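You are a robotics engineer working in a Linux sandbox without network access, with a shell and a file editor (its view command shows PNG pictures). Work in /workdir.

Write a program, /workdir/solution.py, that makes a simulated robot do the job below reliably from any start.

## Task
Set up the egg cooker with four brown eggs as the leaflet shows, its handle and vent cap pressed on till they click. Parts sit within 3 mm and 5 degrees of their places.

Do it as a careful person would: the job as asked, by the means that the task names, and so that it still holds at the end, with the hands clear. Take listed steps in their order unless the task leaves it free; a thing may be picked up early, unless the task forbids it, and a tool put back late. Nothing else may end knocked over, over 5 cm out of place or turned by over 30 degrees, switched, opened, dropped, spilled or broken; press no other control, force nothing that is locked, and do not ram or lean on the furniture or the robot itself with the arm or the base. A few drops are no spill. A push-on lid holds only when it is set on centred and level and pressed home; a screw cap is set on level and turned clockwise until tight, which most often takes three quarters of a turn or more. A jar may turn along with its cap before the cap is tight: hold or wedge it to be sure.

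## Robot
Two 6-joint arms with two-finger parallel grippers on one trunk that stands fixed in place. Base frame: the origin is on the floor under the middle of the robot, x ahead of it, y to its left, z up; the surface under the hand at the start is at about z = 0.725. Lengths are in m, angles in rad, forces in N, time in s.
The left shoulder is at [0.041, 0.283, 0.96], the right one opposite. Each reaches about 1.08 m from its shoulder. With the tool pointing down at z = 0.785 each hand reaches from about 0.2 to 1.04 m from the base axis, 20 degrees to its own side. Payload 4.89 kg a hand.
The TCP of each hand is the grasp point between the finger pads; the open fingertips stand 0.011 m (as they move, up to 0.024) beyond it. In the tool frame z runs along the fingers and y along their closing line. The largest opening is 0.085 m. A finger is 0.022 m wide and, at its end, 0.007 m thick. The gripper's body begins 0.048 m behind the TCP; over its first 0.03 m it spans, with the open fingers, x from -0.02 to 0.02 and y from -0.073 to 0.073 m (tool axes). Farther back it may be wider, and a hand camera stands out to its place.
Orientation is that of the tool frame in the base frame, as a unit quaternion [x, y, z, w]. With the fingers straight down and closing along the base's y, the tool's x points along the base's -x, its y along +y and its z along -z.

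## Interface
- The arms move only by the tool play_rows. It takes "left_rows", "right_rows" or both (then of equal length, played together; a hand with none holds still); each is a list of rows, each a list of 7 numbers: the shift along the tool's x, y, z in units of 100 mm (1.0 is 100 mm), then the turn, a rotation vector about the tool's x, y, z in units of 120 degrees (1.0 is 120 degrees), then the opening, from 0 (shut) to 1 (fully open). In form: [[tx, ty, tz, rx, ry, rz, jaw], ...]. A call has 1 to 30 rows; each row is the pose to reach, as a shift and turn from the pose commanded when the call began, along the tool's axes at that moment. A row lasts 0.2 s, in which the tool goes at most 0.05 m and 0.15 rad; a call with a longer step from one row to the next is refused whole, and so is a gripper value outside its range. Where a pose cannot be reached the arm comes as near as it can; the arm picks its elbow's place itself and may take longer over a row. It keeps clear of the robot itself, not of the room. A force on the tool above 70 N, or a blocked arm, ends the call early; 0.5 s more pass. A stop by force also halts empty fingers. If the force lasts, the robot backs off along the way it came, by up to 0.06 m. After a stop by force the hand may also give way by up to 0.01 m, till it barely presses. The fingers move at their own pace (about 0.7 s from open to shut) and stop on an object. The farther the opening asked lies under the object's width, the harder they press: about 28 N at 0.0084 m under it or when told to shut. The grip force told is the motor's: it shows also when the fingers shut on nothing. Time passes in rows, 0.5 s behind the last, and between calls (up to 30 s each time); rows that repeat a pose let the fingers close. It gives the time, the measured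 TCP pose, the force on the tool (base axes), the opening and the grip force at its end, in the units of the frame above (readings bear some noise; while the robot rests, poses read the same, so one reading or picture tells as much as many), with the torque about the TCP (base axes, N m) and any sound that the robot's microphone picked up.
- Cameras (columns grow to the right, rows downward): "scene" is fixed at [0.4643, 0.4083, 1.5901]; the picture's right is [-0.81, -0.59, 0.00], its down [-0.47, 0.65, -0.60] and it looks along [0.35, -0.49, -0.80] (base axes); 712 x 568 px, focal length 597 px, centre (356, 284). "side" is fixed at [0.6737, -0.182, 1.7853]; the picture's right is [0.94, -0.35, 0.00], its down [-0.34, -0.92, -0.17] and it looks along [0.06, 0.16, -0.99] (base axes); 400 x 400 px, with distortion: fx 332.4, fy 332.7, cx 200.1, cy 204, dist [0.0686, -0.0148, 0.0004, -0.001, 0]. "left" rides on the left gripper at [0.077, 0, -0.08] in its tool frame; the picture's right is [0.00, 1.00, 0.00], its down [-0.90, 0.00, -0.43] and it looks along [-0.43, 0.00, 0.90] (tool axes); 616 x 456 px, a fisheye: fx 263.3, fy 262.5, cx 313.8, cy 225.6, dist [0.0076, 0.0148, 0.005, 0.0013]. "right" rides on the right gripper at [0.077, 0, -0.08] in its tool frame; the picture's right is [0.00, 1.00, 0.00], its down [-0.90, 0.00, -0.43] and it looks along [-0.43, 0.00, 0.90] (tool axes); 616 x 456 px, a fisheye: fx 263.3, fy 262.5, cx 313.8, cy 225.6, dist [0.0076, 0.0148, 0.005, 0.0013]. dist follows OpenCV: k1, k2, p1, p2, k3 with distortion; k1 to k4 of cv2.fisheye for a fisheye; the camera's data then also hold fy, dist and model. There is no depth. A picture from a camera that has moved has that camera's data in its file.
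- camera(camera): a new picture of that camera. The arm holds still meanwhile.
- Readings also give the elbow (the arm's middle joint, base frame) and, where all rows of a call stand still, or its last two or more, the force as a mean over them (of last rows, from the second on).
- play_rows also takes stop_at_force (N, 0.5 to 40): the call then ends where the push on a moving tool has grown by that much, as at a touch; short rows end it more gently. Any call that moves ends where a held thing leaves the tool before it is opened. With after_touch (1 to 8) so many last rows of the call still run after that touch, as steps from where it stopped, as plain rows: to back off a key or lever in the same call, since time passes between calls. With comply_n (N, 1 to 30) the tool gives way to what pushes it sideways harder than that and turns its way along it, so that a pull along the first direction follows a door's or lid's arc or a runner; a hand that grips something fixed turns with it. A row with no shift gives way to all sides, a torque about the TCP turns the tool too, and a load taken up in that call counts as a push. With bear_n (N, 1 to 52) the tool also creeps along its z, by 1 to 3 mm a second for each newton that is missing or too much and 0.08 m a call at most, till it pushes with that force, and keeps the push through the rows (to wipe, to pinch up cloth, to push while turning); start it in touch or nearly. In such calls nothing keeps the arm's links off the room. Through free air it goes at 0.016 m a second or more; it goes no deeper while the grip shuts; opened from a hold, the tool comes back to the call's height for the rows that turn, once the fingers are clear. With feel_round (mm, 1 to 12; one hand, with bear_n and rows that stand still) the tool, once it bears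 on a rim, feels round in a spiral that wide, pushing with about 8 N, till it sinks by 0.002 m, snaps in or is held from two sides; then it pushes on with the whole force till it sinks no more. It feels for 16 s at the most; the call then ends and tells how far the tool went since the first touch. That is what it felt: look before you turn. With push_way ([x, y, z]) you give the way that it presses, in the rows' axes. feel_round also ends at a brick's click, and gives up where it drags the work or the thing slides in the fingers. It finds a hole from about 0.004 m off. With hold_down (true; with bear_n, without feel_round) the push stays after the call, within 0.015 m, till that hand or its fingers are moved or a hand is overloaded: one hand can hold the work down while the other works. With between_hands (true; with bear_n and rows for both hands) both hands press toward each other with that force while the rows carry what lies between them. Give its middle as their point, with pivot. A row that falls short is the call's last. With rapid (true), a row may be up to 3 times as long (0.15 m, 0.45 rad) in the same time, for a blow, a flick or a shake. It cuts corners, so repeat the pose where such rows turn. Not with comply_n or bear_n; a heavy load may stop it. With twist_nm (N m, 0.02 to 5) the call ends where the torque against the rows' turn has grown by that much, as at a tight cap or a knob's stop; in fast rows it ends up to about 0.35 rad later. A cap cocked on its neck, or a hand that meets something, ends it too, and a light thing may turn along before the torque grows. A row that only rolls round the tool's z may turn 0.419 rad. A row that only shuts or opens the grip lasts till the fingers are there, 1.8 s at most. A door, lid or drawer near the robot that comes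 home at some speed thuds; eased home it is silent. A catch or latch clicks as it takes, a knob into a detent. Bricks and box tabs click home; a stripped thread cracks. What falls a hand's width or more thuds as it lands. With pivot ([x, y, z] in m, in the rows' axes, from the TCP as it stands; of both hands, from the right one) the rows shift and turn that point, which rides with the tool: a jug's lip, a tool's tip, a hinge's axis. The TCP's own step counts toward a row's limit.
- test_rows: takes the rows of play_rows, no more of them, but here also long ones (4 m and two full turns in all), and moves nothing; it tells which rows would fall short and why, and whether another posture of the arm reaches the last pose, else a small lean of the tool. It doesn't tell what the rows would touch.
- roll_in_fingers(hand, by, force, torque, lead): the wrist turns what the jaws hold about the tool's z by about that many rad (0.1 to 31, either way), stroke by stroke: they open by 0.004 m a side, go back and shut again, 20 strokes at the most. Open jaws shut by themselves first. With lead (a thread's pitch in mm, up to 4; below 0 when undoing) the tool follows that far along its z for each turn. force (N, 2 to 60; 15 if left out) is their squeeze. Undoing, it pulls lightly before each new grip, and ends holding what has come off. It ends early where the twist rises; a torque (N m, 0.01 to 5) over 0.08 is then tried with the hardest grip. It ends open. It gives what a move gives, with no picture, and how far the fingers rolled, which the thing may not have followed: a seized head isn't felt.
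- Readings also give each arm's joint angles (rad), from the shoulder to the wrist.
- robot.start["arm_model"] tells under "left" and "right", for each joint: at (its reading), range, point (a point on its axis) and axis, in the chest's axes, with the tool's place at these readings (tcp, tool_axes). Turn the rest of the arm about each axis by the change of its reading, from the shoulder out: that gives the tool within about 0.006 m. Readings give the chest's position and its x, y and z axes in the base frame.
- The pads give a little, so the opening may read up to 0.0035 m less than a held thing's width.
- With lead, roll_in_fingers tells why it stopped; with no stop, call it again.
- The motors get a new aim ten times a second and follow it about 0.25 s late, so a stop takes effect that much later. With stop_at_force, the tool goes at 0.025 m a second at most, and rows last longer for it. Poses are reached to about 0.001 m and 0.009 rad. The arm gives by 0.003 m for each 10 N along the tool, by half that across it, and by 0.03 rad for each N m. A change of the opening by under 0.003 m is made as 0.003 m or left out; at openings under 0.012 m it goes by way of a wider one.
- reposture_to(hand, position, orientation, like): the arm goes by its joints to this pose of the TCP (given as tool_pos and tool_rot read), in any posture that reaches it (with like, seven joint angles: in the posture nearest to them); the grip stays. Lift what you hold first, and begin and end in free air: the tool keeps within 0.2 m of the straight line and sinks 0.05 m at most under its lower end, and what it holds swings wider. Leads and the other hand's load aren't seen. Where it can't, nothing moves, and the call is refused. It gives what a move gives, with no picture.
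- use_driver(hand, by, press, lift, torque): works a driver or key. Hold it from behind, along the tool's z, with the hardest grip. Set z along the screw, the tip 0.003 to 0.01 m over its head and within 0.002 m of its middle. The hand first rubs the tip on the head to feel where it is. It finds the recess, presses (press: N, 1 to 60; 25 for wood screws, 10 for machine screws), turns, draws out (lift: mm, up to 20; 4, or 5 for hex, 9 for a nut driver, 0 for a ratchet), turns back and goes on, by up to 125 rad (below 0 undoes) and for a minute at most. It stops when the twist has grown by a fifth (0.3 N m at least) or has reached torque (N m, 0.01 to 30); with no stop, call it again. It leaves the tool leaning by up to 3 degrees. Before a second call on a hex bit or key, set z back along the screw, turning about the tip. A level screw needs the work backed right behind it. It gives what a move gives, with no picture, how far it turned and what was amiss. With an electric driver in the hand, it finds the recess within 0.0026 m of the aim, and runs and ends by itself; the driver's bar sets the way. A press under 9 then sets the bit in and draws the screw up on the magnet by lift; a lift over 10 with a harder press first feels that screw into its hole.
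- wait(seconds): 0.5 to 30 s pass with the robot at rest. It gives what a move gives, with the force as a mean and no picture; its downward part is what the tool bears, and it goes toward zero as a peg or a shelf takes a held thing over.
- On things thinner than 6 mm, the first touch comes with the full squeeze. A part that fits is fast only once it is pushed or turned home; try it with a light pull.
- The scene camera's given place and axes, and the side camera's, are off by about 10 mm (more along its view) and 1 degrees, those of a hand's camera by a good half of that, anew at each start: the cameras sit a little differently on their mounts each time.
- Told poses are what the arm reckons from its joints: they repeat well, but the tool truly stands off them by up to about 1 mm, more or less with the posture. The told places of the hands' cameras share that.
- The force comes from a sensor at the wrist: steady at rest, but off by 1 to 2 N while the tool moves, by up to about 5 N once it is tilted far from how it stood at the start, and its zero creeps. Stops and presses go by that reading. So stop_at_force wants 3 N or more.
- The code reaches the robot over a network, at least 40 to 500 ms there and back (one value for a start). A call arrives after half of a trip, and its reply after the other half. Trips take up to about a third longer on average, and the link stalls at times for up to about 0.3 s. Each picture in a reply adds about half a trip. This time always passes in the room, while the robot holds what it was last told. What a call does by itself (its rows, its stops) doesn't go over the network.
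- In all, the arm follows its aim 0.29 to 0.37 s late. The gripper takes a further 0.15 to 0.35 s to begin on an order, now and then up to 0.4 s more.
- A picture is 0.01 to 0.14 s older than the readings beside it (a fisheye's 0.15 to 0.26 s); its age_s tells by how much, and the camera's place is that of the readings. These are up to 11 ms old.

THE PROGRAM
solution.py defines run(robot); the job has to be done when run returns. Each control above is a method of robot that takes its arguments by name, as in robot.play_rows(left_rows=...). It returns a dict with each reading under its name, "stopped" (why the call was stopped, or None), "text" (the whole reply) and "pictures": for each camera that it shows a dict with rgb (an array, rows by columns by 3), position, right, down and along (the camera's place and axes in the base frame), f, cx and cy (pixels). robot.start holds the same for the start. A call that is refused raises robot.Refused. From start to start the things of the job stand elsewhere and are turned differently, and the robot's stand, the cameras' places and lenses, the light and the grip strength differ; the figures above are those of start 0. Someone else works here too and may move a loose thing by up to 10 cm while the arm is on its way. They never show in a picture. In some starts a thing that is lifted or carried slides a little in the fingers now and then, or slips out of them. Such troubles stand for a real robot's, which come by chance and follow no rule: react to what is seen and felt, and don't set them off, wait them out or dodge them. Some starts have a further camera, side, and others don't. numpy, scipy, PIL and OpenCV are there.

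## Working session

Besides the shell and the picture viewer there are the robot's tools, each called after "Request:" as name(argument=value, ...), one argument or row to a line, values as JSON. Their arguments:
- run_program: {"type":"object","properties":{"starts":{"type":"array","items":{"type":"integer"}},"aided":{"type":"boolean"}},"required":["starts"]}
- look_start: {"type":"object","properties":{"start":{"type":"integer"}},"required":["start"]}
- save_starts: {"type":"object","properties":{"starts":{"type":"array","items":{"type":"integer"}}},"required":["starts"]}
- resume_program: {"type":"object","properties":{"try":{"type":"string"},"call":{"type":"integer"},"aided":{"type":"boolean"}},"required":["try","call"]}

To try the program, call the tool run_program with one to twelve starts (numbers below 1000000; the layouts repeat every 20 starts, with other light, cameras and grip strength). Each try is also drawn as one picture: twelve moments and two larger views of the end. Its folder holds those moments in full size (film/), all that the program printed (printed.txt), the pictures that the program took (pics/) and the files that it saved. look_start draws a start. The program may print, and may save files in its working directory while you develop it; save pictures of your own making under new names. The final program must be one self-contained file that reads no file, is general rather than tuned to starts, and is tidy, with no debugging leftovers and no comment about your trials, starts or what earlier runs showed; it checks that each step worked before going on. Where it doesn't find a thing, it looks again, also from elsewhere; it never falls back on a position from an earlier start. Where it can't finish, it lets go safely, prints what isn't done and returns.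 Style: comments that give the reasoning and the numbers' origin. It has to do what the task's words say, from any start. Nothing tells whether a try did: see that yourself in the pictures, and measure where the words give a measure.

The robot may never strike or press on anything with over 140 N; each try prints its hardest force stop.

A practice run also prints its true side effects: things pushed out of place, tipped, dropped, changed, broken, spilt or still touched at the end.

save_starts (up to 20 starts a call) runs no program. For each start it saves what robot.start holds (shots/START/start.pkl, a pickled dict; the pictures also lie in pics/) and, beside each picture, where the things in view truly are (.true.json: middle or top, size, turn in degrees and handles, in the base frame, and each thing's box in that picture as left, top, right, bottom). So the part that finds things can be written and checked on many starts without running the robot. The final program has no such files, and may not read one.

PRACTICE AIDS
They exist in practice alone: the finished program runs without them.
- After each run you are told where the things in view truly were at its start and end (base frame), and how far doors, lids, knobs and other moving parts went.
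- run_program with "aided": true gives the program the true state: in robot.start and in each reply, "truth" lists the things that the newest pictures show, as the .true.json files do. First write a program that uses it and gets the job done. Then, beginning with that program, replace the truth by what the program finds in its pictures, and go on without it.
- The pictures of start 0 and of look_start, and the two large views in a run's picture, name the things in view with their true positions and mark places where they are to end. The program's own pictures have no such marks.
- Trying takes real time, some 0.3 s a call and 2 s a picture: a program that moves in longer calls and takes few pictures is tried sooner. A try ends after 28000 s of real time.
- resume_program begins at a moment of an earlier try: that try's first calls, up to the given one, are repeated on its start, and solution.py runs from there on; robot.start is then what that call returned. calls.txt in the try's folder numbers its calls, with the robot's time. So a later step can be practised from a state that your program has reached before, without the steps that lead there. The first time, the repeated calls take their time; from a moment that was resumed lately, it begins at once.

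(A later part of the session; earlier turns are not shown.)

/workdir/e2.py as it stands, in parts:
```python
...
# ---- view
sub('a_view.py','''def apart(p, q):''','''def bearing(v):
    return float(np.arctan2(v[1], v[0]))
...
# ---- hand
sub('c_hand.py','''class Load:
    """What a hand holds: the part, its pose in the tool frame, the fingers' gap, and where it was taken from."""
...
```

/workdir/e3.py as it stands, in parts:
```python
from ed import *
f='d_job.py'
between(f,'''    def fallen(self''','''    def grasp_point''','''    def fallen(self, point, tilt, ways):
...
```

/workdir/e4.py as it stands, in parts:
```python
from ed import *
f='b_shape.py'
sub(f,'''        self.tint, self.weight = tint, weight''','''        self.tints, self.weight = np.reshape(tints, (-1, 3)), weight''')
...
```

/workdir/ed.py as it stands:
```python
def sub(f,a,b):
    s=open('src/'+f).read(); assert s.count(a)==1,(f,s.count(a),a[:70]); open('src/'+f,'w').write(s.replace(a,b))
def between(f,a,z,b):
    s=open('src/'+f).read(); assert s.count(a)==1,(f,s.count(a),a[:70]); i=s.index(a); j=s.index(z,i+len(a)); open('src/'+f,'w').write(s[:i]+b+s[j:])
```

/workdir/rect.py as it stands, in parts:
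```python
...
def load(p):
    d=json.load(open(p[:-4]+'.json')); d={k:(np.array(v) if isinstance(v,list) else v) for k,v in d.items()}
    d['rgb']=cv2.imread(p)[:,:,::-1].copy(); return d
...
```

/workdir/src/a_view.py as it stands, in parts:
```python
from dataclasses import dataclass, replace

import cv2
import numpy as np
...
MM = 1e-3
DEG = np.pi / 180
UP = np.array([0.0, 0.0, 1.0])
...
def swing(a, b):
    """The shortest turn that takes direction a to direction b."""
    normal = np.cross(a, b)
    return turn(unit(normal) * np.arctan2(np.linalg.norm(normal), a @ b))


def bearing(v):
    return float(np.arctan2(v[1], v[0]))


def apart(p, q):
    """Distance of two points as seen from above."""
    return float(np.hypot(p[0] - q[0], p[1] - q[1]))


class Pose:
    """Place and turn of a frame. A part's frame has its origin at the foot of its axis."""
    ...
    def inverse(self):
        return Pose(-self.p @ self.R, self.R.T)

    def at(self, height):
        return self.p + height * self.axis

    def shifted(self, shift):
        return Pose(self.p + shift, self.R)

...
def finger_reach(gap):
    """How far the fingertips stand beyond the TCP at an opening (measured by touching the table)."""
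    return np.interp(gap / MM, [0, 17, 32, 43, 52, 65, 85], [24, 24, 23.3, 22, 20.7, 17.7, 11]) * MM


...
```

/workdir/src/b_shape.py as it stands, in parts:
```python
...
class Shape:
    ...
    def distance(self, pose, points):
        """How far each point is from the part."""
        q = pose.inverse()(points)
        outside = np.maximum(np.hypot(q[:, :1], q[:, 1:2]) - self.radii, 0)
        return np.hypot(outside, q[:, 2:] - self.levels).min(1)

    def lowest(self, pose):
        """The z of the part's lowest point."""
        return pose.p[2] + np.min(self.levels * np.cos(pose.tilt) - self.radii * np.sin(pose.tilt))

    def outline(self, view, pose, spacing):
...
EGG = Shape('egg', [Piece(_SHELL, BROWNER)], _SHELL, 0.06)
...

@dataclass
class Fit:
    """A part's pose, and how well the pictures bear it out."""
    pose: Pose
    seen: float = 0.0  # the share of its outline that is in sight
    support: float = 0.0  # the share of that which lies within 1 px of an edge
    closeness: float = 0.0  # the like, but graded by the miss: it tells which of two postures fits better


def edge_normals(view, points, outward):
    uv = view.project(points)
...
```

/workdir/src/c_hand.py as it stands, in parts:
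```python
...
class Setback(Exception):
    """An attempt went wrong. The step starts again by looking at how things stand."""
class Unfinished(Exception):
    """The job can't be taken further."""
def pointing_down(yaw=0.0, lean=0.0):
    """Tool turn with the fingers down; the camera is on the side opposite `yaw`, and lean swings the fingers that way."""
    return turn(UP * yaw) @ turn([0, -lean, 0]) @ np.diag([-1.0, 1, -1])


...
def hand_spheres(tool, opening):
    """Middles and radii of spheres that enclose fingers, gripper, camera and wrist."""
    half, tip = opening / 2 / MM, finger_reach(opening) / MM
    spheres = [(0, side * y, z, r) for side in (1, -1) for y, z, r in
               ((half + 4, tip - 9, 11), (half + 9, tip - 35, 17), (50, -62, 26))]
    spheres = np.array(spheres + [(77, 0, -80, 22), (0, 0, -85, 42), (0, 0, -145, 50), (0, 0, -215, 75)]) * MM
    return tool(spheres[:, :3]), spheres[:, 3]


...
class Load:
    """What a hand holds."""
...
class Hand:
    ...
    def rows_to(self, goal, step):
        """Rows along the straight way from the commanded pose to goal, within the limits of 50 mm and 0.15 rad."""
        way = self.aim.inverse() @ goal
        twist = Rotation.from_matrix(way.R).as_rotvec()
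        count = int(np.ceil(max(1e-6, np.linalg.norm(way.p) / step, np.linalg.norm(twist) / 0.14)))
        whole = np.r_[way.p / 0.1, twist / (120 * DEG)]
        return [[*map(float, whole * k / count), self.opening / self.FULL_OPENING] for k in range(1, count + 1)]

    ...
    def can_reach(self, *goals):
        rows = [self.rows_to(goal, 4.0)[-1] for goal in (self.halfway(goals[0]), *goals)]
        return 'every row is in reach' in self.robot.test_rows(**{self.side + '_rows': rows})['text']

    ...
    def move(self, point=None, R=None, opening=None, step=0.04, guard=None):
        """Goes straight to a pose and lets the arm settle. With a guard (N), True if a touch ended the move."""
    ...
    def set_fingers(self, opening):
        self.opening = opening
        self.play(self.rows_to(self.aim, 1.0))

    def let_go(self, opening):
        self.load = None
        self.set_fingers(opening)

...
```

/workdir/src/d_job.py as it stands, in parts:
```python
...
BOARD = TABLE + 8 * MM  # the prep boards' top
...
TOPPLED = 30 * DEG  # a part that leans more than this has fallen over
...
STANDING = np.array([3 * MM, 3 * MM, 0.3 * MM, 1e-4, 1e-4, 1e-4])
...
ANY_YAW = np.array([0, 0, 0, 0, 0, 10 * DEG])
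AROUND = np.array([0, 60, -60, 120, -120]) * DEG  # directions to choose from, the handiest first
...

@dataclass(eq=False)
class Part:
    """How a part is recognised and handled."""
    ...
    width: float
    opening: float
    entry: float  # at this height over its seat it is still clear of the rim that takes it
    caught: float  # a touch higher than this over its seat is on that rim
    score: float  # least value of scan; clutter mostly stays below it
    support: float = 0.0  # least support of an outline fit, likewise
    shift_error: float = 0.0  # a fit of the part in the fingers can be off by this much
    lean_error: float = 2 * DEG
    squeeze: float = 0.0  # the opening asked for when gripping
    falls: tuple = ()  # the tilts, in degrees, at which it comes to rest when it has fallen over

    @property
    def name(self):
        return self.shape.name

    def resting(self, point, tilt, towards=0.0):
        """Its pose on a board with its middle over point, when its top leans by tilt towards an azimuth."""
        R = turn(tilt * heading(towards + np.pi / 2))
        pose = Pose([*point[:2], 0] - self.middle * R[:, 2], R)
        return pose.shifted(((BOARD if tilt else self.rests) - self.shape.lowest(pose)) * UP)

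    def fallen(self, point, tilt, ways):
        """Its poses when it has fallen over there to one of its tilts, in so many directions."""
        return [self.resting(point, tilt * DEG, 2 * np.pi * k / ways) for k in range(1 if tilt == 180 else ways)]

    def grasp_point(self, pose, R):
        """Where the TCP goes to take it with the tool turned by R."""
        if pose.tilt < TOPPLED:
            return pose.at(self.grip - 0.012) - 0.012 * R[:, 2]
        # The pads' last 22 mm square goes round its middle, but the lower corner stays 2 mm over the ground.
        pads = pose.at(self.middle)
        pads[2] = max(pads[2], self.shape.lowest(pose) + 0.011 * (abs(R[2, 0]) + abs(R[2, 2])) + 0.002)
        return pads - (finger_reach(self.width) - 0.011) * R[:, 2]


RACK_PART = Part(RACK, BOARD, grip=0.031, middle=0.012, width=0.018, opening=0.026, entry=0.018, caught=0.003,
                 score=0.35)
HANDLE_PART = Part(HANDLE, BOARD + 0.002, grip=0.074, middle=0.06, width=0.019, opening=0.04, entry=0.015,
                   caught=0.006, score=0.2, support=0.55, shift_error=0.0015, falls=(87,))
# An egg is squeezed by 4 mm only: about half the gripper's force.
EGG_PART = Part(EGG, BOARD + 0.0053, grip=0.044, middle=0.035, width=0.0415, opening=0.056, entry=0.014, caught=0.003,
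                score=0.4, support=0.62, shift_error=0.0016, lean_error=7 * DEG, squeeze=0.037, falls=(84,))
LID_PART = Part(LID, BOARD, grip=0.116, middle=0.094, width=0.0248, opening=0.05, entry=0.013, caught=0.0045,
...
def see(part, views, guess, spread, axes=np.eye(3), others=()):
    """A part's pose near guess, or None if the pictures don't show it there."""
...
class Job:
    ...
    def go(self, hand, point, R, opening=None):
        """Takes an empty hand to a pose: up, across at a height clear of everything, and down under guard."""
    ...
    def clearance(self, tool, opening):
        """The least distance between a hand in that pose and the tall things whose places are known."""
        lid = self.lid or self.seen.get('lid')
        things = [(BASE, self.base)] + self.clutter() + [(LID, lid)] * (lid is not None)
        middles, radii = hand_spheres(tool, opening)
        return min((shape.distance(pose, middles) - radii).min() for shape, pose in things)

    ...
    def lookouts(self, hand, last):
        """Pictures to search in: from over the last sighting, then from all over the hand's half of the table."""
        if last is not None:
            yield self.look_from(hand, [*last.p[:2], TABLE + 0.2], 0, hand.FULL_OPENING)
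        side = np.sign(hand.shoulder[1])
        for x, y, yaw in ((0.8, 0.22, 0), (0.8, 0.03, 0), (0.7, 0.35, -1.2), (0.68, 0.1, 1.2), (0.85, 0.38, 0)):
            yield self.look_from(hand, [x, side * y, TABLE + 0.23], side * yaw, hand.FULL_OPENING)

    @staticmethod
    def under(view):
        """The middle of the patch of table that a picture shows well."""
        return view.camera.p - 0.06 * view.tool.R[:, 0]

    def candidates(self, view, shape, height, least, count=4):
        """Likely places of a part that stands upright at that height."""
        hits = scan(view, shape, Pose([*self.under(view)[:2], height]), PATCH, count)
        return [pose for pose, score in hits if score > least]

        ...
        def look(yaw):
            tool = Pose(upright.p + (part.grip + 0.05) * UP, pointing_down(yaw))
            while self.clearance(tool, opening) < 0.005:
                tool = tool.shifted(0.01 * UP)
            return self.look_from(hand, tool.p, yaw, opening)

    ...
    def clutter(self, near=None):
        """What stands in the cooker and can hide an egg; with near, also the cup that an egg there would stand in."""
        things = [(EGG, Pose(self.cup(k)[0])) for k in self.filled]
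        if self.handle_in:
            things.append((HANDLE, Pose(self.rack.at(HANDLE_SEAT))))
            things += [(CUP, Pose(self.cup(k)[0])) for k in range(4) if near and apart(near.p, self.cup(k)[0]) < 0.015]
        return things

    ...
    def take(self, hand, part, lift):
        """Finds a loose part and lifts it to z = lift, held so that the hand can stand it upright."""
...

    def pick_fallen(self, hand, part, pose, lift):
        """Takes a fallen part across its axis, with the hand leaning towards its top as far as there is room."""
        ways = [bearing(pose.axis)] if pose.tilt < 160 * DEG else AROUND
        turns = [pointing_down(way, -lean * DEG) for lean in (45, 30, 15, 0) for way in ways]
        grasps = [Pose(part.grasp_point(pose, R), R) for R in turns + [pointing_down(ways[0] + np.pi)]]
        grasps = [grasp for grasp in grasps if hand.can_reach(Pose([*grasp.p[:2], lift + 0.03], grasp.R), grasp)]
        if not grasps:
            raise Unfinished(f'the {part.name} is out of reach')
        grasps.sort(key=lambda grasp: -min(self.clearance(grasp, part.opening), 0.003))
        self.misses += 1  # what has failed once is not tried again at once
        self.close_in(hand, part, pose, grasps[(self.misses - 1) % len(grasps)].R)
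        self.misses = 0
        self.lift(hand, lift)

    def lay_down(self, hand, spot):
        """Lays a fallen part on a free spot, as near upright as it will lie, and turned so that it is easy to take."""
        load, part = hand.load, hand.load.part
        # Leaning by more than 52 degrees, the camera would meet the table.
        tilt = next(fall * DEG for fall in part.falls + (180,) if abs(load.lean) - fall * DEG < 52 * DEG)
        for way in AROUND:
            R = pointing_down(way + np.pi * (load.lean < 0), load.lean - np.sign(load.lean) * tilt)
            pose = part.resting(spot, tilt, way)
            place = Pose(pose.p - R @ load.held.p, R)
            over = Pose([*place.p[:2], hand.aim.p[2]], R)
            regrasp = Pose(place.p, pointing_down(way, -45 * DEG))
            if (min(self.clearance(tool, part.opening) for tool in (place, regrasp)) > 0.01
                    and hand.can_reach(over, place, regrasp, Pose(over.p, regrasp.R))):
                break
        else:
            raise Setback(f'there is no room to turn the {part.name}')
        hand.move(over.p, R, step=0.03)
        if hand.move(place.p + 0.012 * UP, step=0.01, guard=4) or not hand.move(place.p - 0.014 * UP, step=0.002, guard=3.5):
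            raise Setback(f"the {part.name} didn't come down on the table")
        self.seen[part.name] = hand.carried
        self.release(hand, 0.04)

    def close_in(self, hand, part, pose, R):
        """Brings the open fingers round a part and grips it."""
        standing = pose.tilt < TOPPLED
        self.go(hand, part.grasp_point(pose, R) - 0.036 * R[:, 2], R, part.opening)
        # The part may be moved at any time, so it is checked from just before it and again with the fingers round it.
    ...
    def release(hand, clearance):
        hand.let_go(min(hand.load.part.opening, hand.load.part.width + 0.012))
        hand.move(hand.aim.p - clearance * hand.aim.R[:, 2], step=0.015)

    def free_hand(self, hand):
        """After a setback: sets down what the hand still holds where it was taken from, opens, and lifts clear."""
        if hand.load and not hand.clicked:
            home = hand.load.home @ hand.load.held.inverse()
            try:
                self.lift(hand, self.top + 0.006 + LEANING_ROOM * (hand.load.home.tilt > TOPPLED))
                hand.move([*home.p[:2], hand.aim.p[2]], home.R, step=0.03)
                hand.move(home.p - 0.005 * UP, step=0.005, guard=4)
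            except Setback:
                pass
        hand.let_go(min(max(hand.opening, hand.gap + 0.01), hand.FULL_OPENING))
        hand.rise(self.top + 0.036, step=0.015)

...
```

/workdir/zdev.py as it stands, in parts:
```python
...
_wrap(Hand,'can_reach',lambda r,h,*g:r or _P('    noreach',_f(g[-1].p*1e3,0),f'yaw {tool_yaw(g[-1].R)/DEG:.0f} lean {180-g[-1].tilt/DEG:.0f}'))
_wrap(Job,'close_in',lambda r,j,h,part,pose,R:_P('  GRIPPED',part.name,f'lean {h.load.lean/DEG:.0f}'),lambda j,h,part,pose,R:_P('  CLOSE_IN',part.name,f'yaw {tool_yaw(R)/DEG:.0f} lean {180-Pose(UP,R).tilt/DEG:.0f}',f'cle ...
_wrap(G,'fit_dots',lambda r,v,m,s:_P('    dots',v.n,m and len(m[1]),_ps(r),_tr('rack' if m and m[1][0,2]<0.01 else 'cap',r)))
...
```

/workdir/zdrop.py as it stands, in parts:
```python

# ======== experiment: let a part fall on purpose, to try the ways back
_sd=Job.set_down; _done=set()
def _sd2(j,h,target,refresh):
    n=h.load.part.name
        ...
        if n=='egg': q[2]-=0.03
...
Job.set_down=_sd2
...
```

```bash
cd /workdir; cat > e5.py <<'E'
from ed import *
sub('c_hand.py','''((half + 4, tip - 9, 11), (half + 9, tip - 35, 17), (50, -62, 26))]''','''((half + 3, tip - 9, 10), (half + 6, tip - 28, 13), (half + 19, tip - 48, 15), (45, -66, 26))]''')
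sub('c_hand.py','''    @property
    def lean(self):
        """The lean that the hand needs to stand the part upright."""
        return float(np.arctan2(-self.held.axis[0], -self.held.axis[2]))
''','''    @property
    def lean(self):
        """The lean that the hand needs to stand the part upright; pi if the fingers hold it by its ends."""
        x, y, z = self.held.axis
        return float(np.arctan2(-x, -z)) if abs(y) < 0.4 else np.pi
''')
sub('b_shape.py','''    def lowest(self, pose):
        """The z of the part's lowest point."""
        return pose.p[2] + np.min(self.levels * np.cos(pose.tilt) - self.radii * np.sin(pose.tilt))
''','''    def extent(self, pose, direction):
        """How far each disc of the stack reaches along a direction, counted from the base frame's origin."""
        along = pose.axis @ direction
        return pose.p @ direction + self.levels * along + self.radii * np.sqrt(max(1 - along ** 2, 0))
''')
f='d_job.py'
sub(f,"- self.shape.lowest(pose)) * UP)","+ self.shape.extent(pose, -UP).max()) * UP)")
between(f,'    def grasp_point(self','RACK_PART = ','''    def grasp(self, pose, R):
        """How it is taken with the tool turned by R."""
        if pose.tilt < TOPPLED:
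            return Grasp(Pose(pose.at(self.grip - 0.012) - 0.012 * R[:, 2], R), self.middle, self.width, self.opening)
        shape, middle, width, closing = self.shape, self.middle, self.width, R[:, 1]
        if abs(pose.axis @ closing) > 0.4:  # by its ends
            middle, width = shape.height / 2, shape.extent(pose, closing).max() + shape.extent(pose, -closing).max()
        # The pads' last 22 mm square goes round the middle, but its lower corner stays 2 mm over the underside there.
        underside = -shape.extent(pose, -UP)[np.abs(shape.levels - middle) < 0.011].max()
        pads = pose.at(middle)
        pads[2] = max(pads[2], underside + 0.011 * (abs(R[2, 0]) + abs(R[2, 2])) + 0.002)
        return Grasp(Pose(pads - (finger_reach(width) - 0.011) * R[:, 2], R), middle, width, width + 0.014)


''')
sub(f,'''@dataclass(eq=False)
class Part:''','''@dataclass
class Grasp:
    tool: Pose
    middle: float  # the height over the part's foot that comes between the pads
    width: float
    opening: float


@dataclass(eq=False)
class Part:''')
sub(f,"    squeeze: float = 0.0  # the opening asked for when gripping","    squeeze: float = 0.085  # the fingers are told to shut this much under its width")
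sub(f,"squeeze=0.037","squeeze=0.0045")
sub(f,"score=0.2, support=0.55","score=0.36, support=0.55")
sub(f,'''        """The least distance between a hand in that pose and the tall things whose places are known."""''','''        """The least distance of a hand in that pose from the tall things that are known, and of its body from the boards."""''')
sub(f,'''        return min((shape.distance(pose, middles) - radii).min() for shape, pose in things)''','''        distances = [shape.distance(pose, middles) for shape, pose in things]
        return np.min(distances + [np.where(radii > 0.014, middles[:, 2] - BOARD, 1)] - radii)''')
between(f,'    def pick_fallen(','''    @staticmethod
    def lift''','''    def pick_fallen(self, hand, part, pose, lift):
        """Takes a fallen part across its axis, with the hand leaning towards its top as far as there is room.

        Close to a wall there is room for the fingers only along that wall, however the part lies.
        """
        ways = [bearing(pose.axis)] if pose.tilt < 160 * DEG else AROUND
        turns = [pointing_down(way, -lean * DEG) for lean in (45, 30, 15, 0) for way in ways]
        turns += [pointing_down(ways[0] + skew * DEG) for skew in (180, 90, -90, 45, -45, 135, -135)]
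        grasps = sorted((part.grasp(pose, R) for R in turns),
                        key=lambda grasp: -min(self.clearance(grasp.tool, grasp.opening), 0.002))
        self.misses += 1  # a grasp that has failed goes to the back of the row
        for grasp in np.roll(grasps, 1 - self.misses):
            if hand.can_reach(Pose([*grasp.tool.p[:2], lift + 0.03], grasp.tool.R), grasp.tool):
                self.close_in(hand, part, pose, grasp.tool.R)
                self.misses = 0
                return self.lift(hand, lift)
        raise Unfinished(f'the {part.name} is out of reach')

    def lay_down(self, hand, spot):
        """Lays a fallen part on a free spot, as near upright as it will lie, and turned so that it is easy to take."""
        part, held = hand.load.part, hand.load.held
        for tilt, yaw in product([*np.radians(part.falls), hand.load.home.tilt], AROUND):
            axis = pointing_down(yaw) @ held.axis
            pose = part.resting(spot, tilt, bearing(axis))
            R = swing(axis, pose.axis) @ pointing_down(yaw)
            tools = Pose(pose.p - R @ held.p, R), part.grasp(pose, pointing_down(bearing(axis), -45 * DEG)).tool
            if all(self.clearance(tool, part.opening) > 0.001
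                   and hand.can_reach(Pose([*tool.p[:2], hand.aim.p[2]], tool.R), tool) for tool in tools):
                break
        else:
            raise Setback(f'there is no room to turn the {part.name}')
        place = tools[0].p
        hand.move([*place[:2], hand.aim.p[2]], R, step=0.03)
        if hand.move(place + 0.012 * UP, step=0.01, guard=4) or not hand.move(place - 0.014 * UP, step=0.002, guard=3.5):
            raise Setback(f"the {part.name} didn't come down on the table")
        self.seen[part.name] = hand.carried
        self.release(hand, 0.04)

    def close_in(self, hand, part, pose, R):
        """Brings the open fingers round a part and grips it."""
        standing, grasp = pose.tilt < TOPPLED, part.grasp(pose, R)
        self.go(hand, grasp.tool.at(-0.036), R, grasp.opening)
        # The part may be moved at any time, so it is checked from just before it and again with the fingers round it.
        for first in (True, False):
            again = see(part, [hand.look()], pose, STANDING + (not standing) * ANY_YAW / 5, others=self.clutter(pose))
            if again is None or apart(again.p, pose.p) > 5 * MM:
                raise Setback(f'the {part.name} is no longer where it was seen')
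            pose = self.seen[part.name] = again
            point = part.grasp(pose, R).tool.p
            if (first or apart(point, hand.tool.p) > 1.5 * MM) and hand.move(point, step=0.005, guard=4):
                # Beside a fallen part a fingertip may well meet the ground or a board's edge just short of the goal.
                if standing or np.linalg.norm(point - hand.tool.p) > 6 * MM:
                    raise Setback(f'a finger touched something beside the {part.name}')
                hand.move(hand.aim.p + 2 * MM * UP)
                break
        self.grip(hand, part, pose)

    @staticmethod
    def grip(hand, part, pose):
        grasp = part.grasp(pose, hand.aim.R)
        hand.set_fingers(max(grasp.width - part.squeeze, 0))
        if abs(hand.gap - grasp.width) > 2.8 * MM:
            raise Setback(f'the fingers shut at {hand.gap / MM:.0f} mm, which is not the width of the {part.name}')
        held = hand.tool.inverse() @ pose
        held = held.shifted([0, -held.at(grasp.middle)[1], 0])  # the fingers centre what they shut on
        hand.load, hand.clicked = Load(part, held, hand.gap, hand.tool @ held), False

''')
sub(f,'''        hand.let_go(min(hand.load.part.opening, hand.load.part.width + 0.012))''','''        part = hand.load.part
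        hand.let_go(hand.load.gap + min(part.opening - part.width, 0.012))''')
sub(f,"hand.let_go(min(max(hand.opening, hand.gap + 0.01), hand.FULL_OPENING))","hand.let_go(max(hand.opening, hand.gap + 0.01))")
sub('c_hand.py',"self.opening / self.FULL_OPENING] for","min(self.opening / self.FULL_OPENING, 1.0)] for")
sub('a_view.py','from dataclasses import dataclass, replace\n','from dataclasses import dataclass, replace\nfrom itertools import product\n')
E
python3 e5.py; sed -i 's/j.clearance(Pose(part.grasp_point(pose,R),R),part.opening)/j.clearance(part.grasp(pose,R).tool,part.grasp(pose,R).opening)/' zdev.py; ./mk.sh zdev.py zdrop.py; grep -n "STEP put_handle (1" runs/017_start[123]/trace.txt
```

```text
1582 solution.py
runs/017_start1/trace.txt:119: 131.5 STEP put_handle (1,) call 79
runs/017_start2/trace.txt:119: 131.2 STEP put_handle (1,) call 79
runs/017_start3/trace.txt:119: 116.7 STEP put_handle (1,) call 79
```

Request:
run_program(
  starts=[1,2,3],
  aided=true,
)

```text
start 1: the program ran to its end; ended at 1422 s after 741 calls; force stops 0; side effects: none; picture: runs/018_start1/film.png
truly, at the start (base frame, m): egg cooker base middle [0.818, -0.038, 0.757], turned -86.0 degrees; egg rack middle [0.881, 0.205, 0.745], turned -97.0 degrees; brown egg middle [0.695, 0.275, 0.767], turned -97.0 degrees; brown egg middle [0.77, 0.266, 0.767], turned -97.0 degrees; brown egg middle [0.687, 0.2, 0.767], turned -97.0 degrees; brown egg middle [0.761, 0.191, 0.767], turned -97.0 degrees; dome lid middle [0.826, -0.293, 0.786], turned -96.0 degrees; rack handle middle [0.678, -0.217, 0.769], turned -96.0 degrees; steam vent cap middle [0.667, -0.326, 0.745], turned -96.0 degrees; grey prep board middle [0.766, -0.286, 0.735], turned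 -96.0 degrees; white prep board middle [0.808, 0.224, 0.741], turned -97.0 degrees
truly, at the end (base frame, m): egg cooker base middle [0.785, -0.035, 0.757], turned -84.0 degrees; egg rack middle [0.787, -0.036, 0.787], turned -83.0 degrees; brown egg middle [0.814, -0.001, 0.809], turned -45.0 degrees; brown egg middle [0.821, -0.063, 0.809], turned -136.0 degrees; brown egg middle [0.759, -0.07, 0.809], turned -45.0 degrees; brown egg middle [0.752, -0.008, 0.809], turned 17.0 degrees; dome lid middle [0.785, -0.036, 0.834], turned -96.0 degrees; rack handle middle [0.787, -0.036, 0.823], turned 134.0 degrees; steam vent cap middle [0.785, -0.036, 0.891], turned -146.0 degrees; grey prep board middle [0.766, -0.286, 0.735], turned -96.0 degrees; white prep board middle [0.808, 0.224, 0.741], turned -97.0 degrees; yellow beaker middle [0.885, -0.55, 0.769], turned -90.0 degrees
handle into the rack: dropped on purpose
The handle has fallen over.
handle into the rack: a finger touched something beside the handle
The handle has fallen over.
handle into the rack: the handle slipped out of the fingers
The handle has fallen over.
handle into the rack: a finger touched something beside the handle
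The handle has fallen over.
egg 2 into its cup: dropped on purpose
The egg has fallen over.
The egg has fallen over.
vent cap onto the lid: dropped on purpose
The cap has fallen over.
vent cap onto the lid: the cap is no longer where it was seen
The cap has fallen over.
The cap has fallen over.
vent cap onto the lid: the cap is no longer where it was seen
The cap has fallen over.
The cap has fallen over.
The egg cooker is set up.

start 2: the program ran to its end; ended at 1151 s after 593 calls; force stops 0; side effects: none; picture: runs/018_start2/film.png
truly, at the start (base frame, m): egg cooker base middle [0.851, -0.067, 0.757], turned -111.0 degrees; egg rack middle [0.825, 0.172, 0.745], turned -88.0 degrees; brown egg middle [0.631, 0.213, 0.767], turned -88.0 degrees; brown egg middle [0.705, 0.215, 0.767], turned -88.0 degrees; brown egg middle [0.633, 0.138, 0.767], turned -88.0 degrees; brown egg middle [0.708, 0.14, 0.767], turned -88.0 degrees; dome lid middle [0.823, -0.308, 0.786], turned -91.0 degrees; rack handle middle [0.669, -0.245, 0.769], turned -91.0 degrees; steam vent cap middle [0.667, -0.355, 0.745], turned -91.0 degrees; grey prep board middle [0.763, -0.307, 0.735], turned -91.0 degrees; white prep board middle [0.749, 0.179, 0.741], turned -88.0 degrees
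truly, at the end (base frame, m): egg cooker base middle [0.764, -0.072, 0.757], turned -114.0 degrees; egg rack middle [0.764, -0.072, 0.787], turned -114.0 degrees; brown egg middle [0.749, -0.031, 0.809], turned 146.0 degrees; brown egg middle [0.78, -0.114, 0.809], turned -157.0 degrees; brown egg middle [0.806, -0.056, 0.809], turned -67.0 degrees; brown egg middle [0.723, -0.088, 0.809], turned -68.0 degrees; dome lid middle [0.765, -0.071, 0.834], turned -91.0 degrees; rack handle middle [0.764, -0.072, 0.823], turned -15.0 degrees; steam vent cap middle [0.765, -0.071, 0.891], turned 125.0 degrees; grey prep board middle [0.763, -0.307, 0.735], turned -91.0 degrees; white prep board middle [0.749, 0.179, 0.741], turned -88.0 degrees; yellow beaker middle [0.885, -0.55, 0.769], turned -90.0 degrees
handle into the rack: dropped on purpose
The handle has fallen over.
egg 2 into its cup: dropped on purpose
The egg has fallen over.
vent cap onto the lid: dropped on purpose
The cap has fallen over.
vent cap onto the lid: the cap is no longer where it was seen
The cap has fallen over.
vent cap onto the lid: the cap is no longer where it was seen
The cap has fallen over.
vent cap onto the lid: the cap is no longer where it was seen
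The cap has fallen over.
vent cap onto the lid: the cap is no longer where it was seen
The cap has fallen over.
The cap has fallen over.
The cap has fallen over.
The egg cooker is set up.

start 3: the program ran to its end; ended at 970 s after 567 calls; force stops 0; side effects: none; picture: runs/018_start3/film.png
truly, at the start (base frame, m): egg cooker base middle [0.821, -0.061, 0.757], turned -79.0 degrees; egg rack middle [0.893, 0.183, 0.745], turned -91.0 degrees; brown egg middle [0.702, 0.235, 0.767], turned -91.0 degrees; brown egg middle [0.777, 0.233, 0.767], turned -91.0 degrees; brown egg middle [0.7, 0.16, 0.767], turned -91.0 degrees; brown egg middle [0.775, 0.158, 0.767], turned -91.0 degrees; dome lid middle [0.889, -0.308, 0.786], turned -89.0 degrees; rack handle middle [0.734, -0.25, 0.769], turned -89.0 degrees; steam vent cap middle [0.735, -0.36, 0.745], turned -89.0 degrees; grey prep board middle [0.829, -0.309, 0.735], turned -89.0 degrees; white prep board middle [0.818, 0.195, 0.741], turned -91.0 degrees
truly, at the end (base frame, m): egg cooker base middle [0.768, -0.063, 0.757], turned -80.0 degrees; egg rack middle [0.77, -0.063, 0.787], turned -80.0 degrees; brown egg middle [0.806, -0.089, 0.809], turned -127.0 degrees; brown egg middle [0.734, -0.037, 0.809], turned -25.0 degrees; brown egg middle [0.796, -0.027, 0.809], turned -37.0 degrees; brown egg middle [0.744, -0.1, 0.809], turned -37.0 degrees; dome lid middle [0.769, -0.063, 0.834], turned -90.0 degrees; rack handle middle [0.77, -0.063, 0.823], turned 57.0 degrees; steam vent cap middle [0.769, -0.063, 0.891], turned -123.0 degrees; grey prep board middle [0.83, -0.309, 0.735], turned -89.0 degrees; white prep board middle [0.818, 0.195, 0.741], turned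 -91.0 degrees; yellow beaker middle [0.885, -0.55, 0.769], turned -90.0 degrees
rack into the base: the camera's views of the rack don't agree
handle into the rack: dropped on purpose
The handle has fallen over.
egg 2 into its cup: dropped on purpose
The egg has fallen over.
The egg has fallen over.
vent cap onto the lid: dropped on purpose
The cap has fallen over.
vent cap onto the lid: the cap is no longer where it was seen
The cap has fallen over.
The cap has fallen over.
The egg cooker is set up.
```

```bash
cd /workdir; cat > rr.sh <<'E'
#!/bin/bash
# rr.sh run from-regex to-regex [max]
sed -n "/$2/,/$3/p" runs/$1/trace.txt | grep -E 'FALLEN .*sup|CLOSE_IN|GRIPPED|STOP|PRINT|SPOT|FCAND|SLIP|noreach|EGG|bear_n' | grep -v 'fallen over' | sed -E 's/ +/ /g; s/\{.*\}//; s/ tyaw.*//; s/ close [0-9.]+ \[[^]]*\]//' | cut -c1-120 | head -${4:-60}
E
chmod +x rr.sh; ./rr.sh 018_start1 'DROP handle' 'STEP put_egg'; for s in 1 2 3; do echo == $s; ./rr.sh 018_start$s 'DROP cap' END; done; grep -B3 'no longer' runs/018_start[123]/trace.txt | grep -E 'fit cap' | cut -c1-170
```

```text
 131.9 PRINT handle into the rack: dropped on purpose
 167.2 FALLEN handle [31, 32, 33] sup 0.80 tilt 87.6 to 171.7| err[0.4 -0.1 0.9] ttilt 87
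 177.8 SPOT 35 [740 -230 733]
 177.8 CLOSE_IN handle yaw 172 lean 45 clear 22
 195.3 play r 9 [675.3 -147.7 757.1] e [-3.9 0.6 5.0] F [-0.8 1.1 0.8] gap 32.4  STOP 
 195.3 PRINT handle into the rack: a finger touched something beside the handle
 269.9 FALLEN handle [48, 49, 50] sup 0.75 tilt 87.7 to 171.5| err[0.6 -0.1 1.3] ttilt 87
 280.3 SPOT 52 [740 -230 733]
 280.3 CLOSE_IN handle yaw 172 lean 30 clear 27
 296.9 play r 9 [679.0 -147.4 758.5] e [-3.3 1.1 4.6] F [0.2 0.2 1.0] gap 33.5  STOP 
 299.6 GRIPPED handle lean 57
 302.2 play r 14 [679.2 -147.4 865.0] e [0.4 0.0 -47.2] F [-0.6 -0.1 -0.6] gap 0.0 SLIP 
 302.2 PRINT handle into the rack: the handle slipped out of the fingers
 339.6 FALLEN handle [58, 59, 60] sup 0.84 tilt 87.9 to 169.9| err[0.0 0.8 1.1] ttilt 87
 350.2 SPOT 62 [740 -232 733]
 350.2 CLOSE_IN handle yaw 170 lean 45 clear 16
 367.1 play r 9 [714.9 -159.3 757.2] e [-3.7 0.4 5.1] F [-0.5 0.9 0.5] gap 32.4  STOP 
 367.1 PRINT handle into the rack: a finger touched something beside the handle
 391.0 FALLEN handle [65, 66, 67] sup 0.82 tilt 87.2 to 170.2| err[0.2 0.4 1.3] ttilt 87
 401.1 SPOT 69 [742 -232 733]
 401.1 CLOSE_IN handle yaw 170 lean 30 clear 12
 417.5 play r 9 [719.2 -159.9 758.6] e [-2.0 0.4 4.5] F [-1.3 0.3 1.0] gap 32.8  STOP 
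 420.3 GRIPPED handle lean 57
 437.9 play r 10 [762.4 -35.7 868.6] e [-0.4 0.0 14.0] F [-1.5 0.5 0.5] gap 18.4  STOP 
 449.2 play r 10 [764.3 -35.5 862.1] e [-0.4 0.1 6.4] F [-1.3 0.4 1.2] gap 18.4  STOP 
 451.8 play r 5 [763.8 -35.5 860.3] e [-0.5 0.0 -1.8] F [-5.1 -0.6 13.9] gap 18.4  ['heard: snap']
== 1
1091.0 PRINT vent cap onto the lid: dropped on purpose
1108.2 FALLEN cap [197, 198, 199] sup 0.79 tilt 177.8 to 166.8| err[0.1 0.1 0.2] ttilt 180
1125.7 SPOT 203 [676 -326 733]
1125.7 noreach [754 -247 759] yaw 0 lean 45
1125.7 CLOSE_IN cap yaw -60 lean 45 clear 30
1137.9 PRINT vent cap onto the lid: the cap is no longer where it was seen
1159.7 FALLEN cap [206, 207, 208] sup 0.79 tilt 178.1 to 179.1| err[0.2 0.3 -0.1] ttilt 180
1179.2 SPOT 212 [676 -326 733]
1179.2 CLOSE_IN cap yaw -60 lean 45 clear 29
1197.1 GRIPPED cap lean 136
1216.0 play r 15 [658.5 -325.7 758.2] e [-0.3 -0.2 15.0] F [-1.4 0.7 1.2] gap 32.0  STOP 
1237.2 FALLEN cap [216, 217, 218] sup 0.71 tilt 93.5 to 1.5| err[-0.8 -0.6 0.9] ttilt 90
1255.0 SPOT 222 [802 -340 733]
1255.0 CLOSE_IN cap yaw 1 lean 45 clear 30
1266.0 PRINT vent cap onto the lid: the cap is no longer where it was seen
1286.5 FALLEN cap [225, 226, 227] sup 0.74 tilt 93.9 to 3.1| err[-0.3 -0.6 -0.1] ttilt 90
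1304.1 SPOT 231 [804 -340 733]
1304.1 CLOSE_IN cap yaw 3 lean 30 clear 35
1319.6 GRIPPED cap lean 64
1323.9 noreach [813 -340 760] yaw -1 lean 45
1338.3 play r 15 [801.7 -343.9 759.6] e [0.3 0.3 13.9] F [0.3 1.2 2.0] gap 31.6  STOP 
1356.5 FALLEN cap [235, 236, 237] sup 0.78 tilt 44.2 to 58.2| err[0.9 -0.3 0.5] ttilt 44
1374.0 SPOT 241 [676 -326 733]
1374.0 CLOSE_IN cap yaw 58 lean 45 clear 31
1391.6 GRIPPED cap lean -1
1410.1 play r 10 [780.6 -35.8 911.1] e [0.2 0.5 6.0] F [-0.6 0.1 1.1] gap 31.2  STOP 
1412.3 play r 5 [780.7 -35.6 909.8] e [0.1 0.2 -1.3] F [-3.2 -0.2 12.6] gap 31.2  ['heard: snap']
1418.2 PRINT The egg cooker is set up.
== 2
 715.1 PRINT vent cap onto the lid: dropped on purpose
 732.4 FALLEN cap [131, 132, 133] sup 0.74 tilt 93.7 to 16.5| err[-0.4 -1.4 0.0] ttilt 90
 749.7 SPOT 137 [670 -356 733]
 749.7 noreach [772 -353 759] yaw 16 lean 45
 749.7 CLOSE_IN cap yaw 16 lean 30 clear 35
 763.5 PRINT vent cap onto the lid: the cap is no longer where it was seen
 784.1 FALLEN cap [141, 142, 143] sup 0.64 tilt 92.6 to 15.7| err[-0.3 -1.4 0.0] ttilt 90
 801.4 SPOT 147 [672 -356 733]
 801.4 CLOSE_IN cap yaw 16 lean 30 clear 35
 814.8 PRINT vent cap onto the lid: the cap is no longer where it was seen
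 835.2 FALLEN cap [151, 152, 153] sup 0.70 tilt 92.1 to 15.2| err[-0.3 -1.2 0.0] ttilt 90
 852.2 SPOT 157 [672 -356 733]
 852.2 CLOSE_IN cap yaw 15 lean 15 clear 38
 865.3 PRINT vent cap onto the lid: the cap is no longer where it was seen
 883.9 FALLEN cap [161, 162, 163] sup 0.72 tilt 92.1 to 14.9| err[-0.4 -1.1 -0.0] ttilt 90
 901.0 SPOT 167 [670 -356 733]
 901.0 CLOSE_IN cap yaw 15 lean 0 clear 40
 910.9 PRINT vent cap onto the lid: the cap is no longer where it was seen
 928.8 FALLEN cap [170, 171, 172] sup 0.66 tilt 92.6 to 15.7| err[-0.5 -1.2 0.2] ttilt 90
 946.5 SPOT 176 [670 -356 733]
 946.5 CLOSE_IN cap yaw -164 lean 0 clear 40
 967.3 GRIPPED cap lean -93
 989.5 play r 15 [678.5 -355.6 757.6] e [0.0 0.4 16.6] F [0.6 1.1 1.5] gap 31.2  STOP 
1011.1 FALLEN cap [180, 181, 182] sup 0.86 tilt 44.5 to 179.8| err[-0.1 -1.3 0.4] ttilt 44
1029.0 SPOT 186 [768 -344 733]
1029.0 noreach [660 -355 760] yaw 180 lean 45
1029.0 noreach [663 -355 761] yaw 180 lean 30
1029.0 noreach [666 -355 761] yaw 180 lean 15
1029.0 noreach [669 -355 760] yaw 180 lean 0
1029.0 CLOSE_IN cap yaw -0 lean 0 clear 38
1046.2 GRIPPED cap lean -45
1064.1 play r 15 [769.3 -343.9 760.0] e [0.0 0.1 14.3] F [-0.5 0.5 2.6] gap 31.2  STOP 
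1081.4 FALLEN cap [190, 191, 192] sup 0.85 tilt 44.5 to -179.6| err[-0.6 -1.4 0.2] ttilt 45
1098.7 SPOT 196 [674 -358 733]
1098.7 CLOSE_IN cap yaw -180 lean 45 clear 30
1120.2 GRIPPED cap lean -1
1139.1 play r 10 [762.4 -73.1 910.1] e [-0.1 0.3 6.3] F [0.1 0.4 2.5] gap 31.2  STOP 
1141.5 play r 5 [762.1 -73.1 909.0] e [-0.3 0.0 -1.1] F [-2.2 -0.5 13.1] gap 31.2  ['heard: snap']
1147.2 PRINT The egg cooker is set up.
== 3
 788.3 PRINT vent cap onto the lid: dropped on purpose
 803.5 FALLEN cap [163, 164, 165] sup 0.65 tilt 89.6 to 70.6| err[1.1 -0.2 0.2] ttilt 90
 818.8 SPOT 169 [772 -348 733]
 818.8 CLOSE_IN cap yaw 71 lean 30 clear 20
 829.6 PRINT vent cap onto the lid: the cap is no longer where it was seen
 849.0 FALLEN cap [172, 173, 174] sup 0.65 tilt 89.5 to 71.8| err[1.3 0.0 -0.1] ttilt 90
 864.0 SPOT 178 [770 -348 733]
 864.0 CLOSE_IN cap yaw 72 lean 15 clear 38
 879.4 GRIPPED cap lean 74
 883.5 noreach [778 -348 760] yaw -0 lean 45
 896.2 play r 14 [766.5 -353.6 758.0] e [0.0 0.1 13.6] F [-1.5 -1.8 -2.7] gap 31.4  STOP 
 912.4 FALLEN cap [182, 183, 184] sup 0.85 tilt 45.1 to 58.6| err[0.9 -0.7 0.1] ttilt 45
 928.1 SPOT 188 [858 -362 733]
 928.1 CLOSE_IN cap yaw 59 lean 45 clear 30
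 944.3 GRIPPED cap lean 0
 960.1 play r 10 [767.7 -63.4 910.0] e [0.5 -0.2 6.5] F [-0.9 0.1 -0.5] gap 31.7  STOP 
 962.1 play r 5 [767.5 -63.1 908.1] e [-0.2 0.3 -1.9] F [-4.1 -0.9 13.5] gap 31.4  ['heard: snap']
 967.0 PRINT The egg cooker is set up.
runs/018_start1/trace.txt-1137.9     fit cap [204] sup 0.62 seen 0.65 [746.0 -247.2 757.1] tilt 177.8 to 166.7 | err[0.5 -0.1 0.1] ttilt 180 tyaw -11
runs/018_start1/trace.txt-1266.0     fit cap [223] sup 0.49 seen 0.92 [660.8 -325.7 750.6] tilt 93.5 to 1.6 | err[-0.2 -0.4 0.9] ttilt 90 tyaw 0
runs/018_start2/trace.txt- 763.5     fit cap [139] sup 0.55 seen 0.80 [748.4 -360.3 749.8] tilt 93.7 to 17.4 | err[-1.2 -1.7 0.0] ttilt 90 tyaw 196
runs/018_start2/trace.txt- 814.8     fit cap [149] sup 0.54 seen 0.80 [748.4 -359.8 749.6] tilt 92.6 to 15.9 | err[-1.1 -1.5 0.0] ttilt 90 tyaw 196
runs/018_start2/trace.txt- 865.3     fit cap [159] sup 0.65 seen 0.78 [748.8 -359.6 749.4] tilt 92.1 to 15.7 | err[-0.6 -1.4 0.0] ttilt 90 tyaw 196
runs/018_start2/trace.txt- 910.9     fit cap [168] sup 0.63 seen 0.76 [749.3 -359.4 749.4] tilt 92.1 to 15.3 | err[-0.2 -1.2 -0.0] ttilt 90 tyaw 196
runs/018_start3/trace.txt- 829.6     fit cap [170] sup 0.64 seen 0.83 [737.0 -288.8 749.1] tilt 89.6 to 70.9 | err[0.9 0.6 0.2] ttilt 90 tyaw 71
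```

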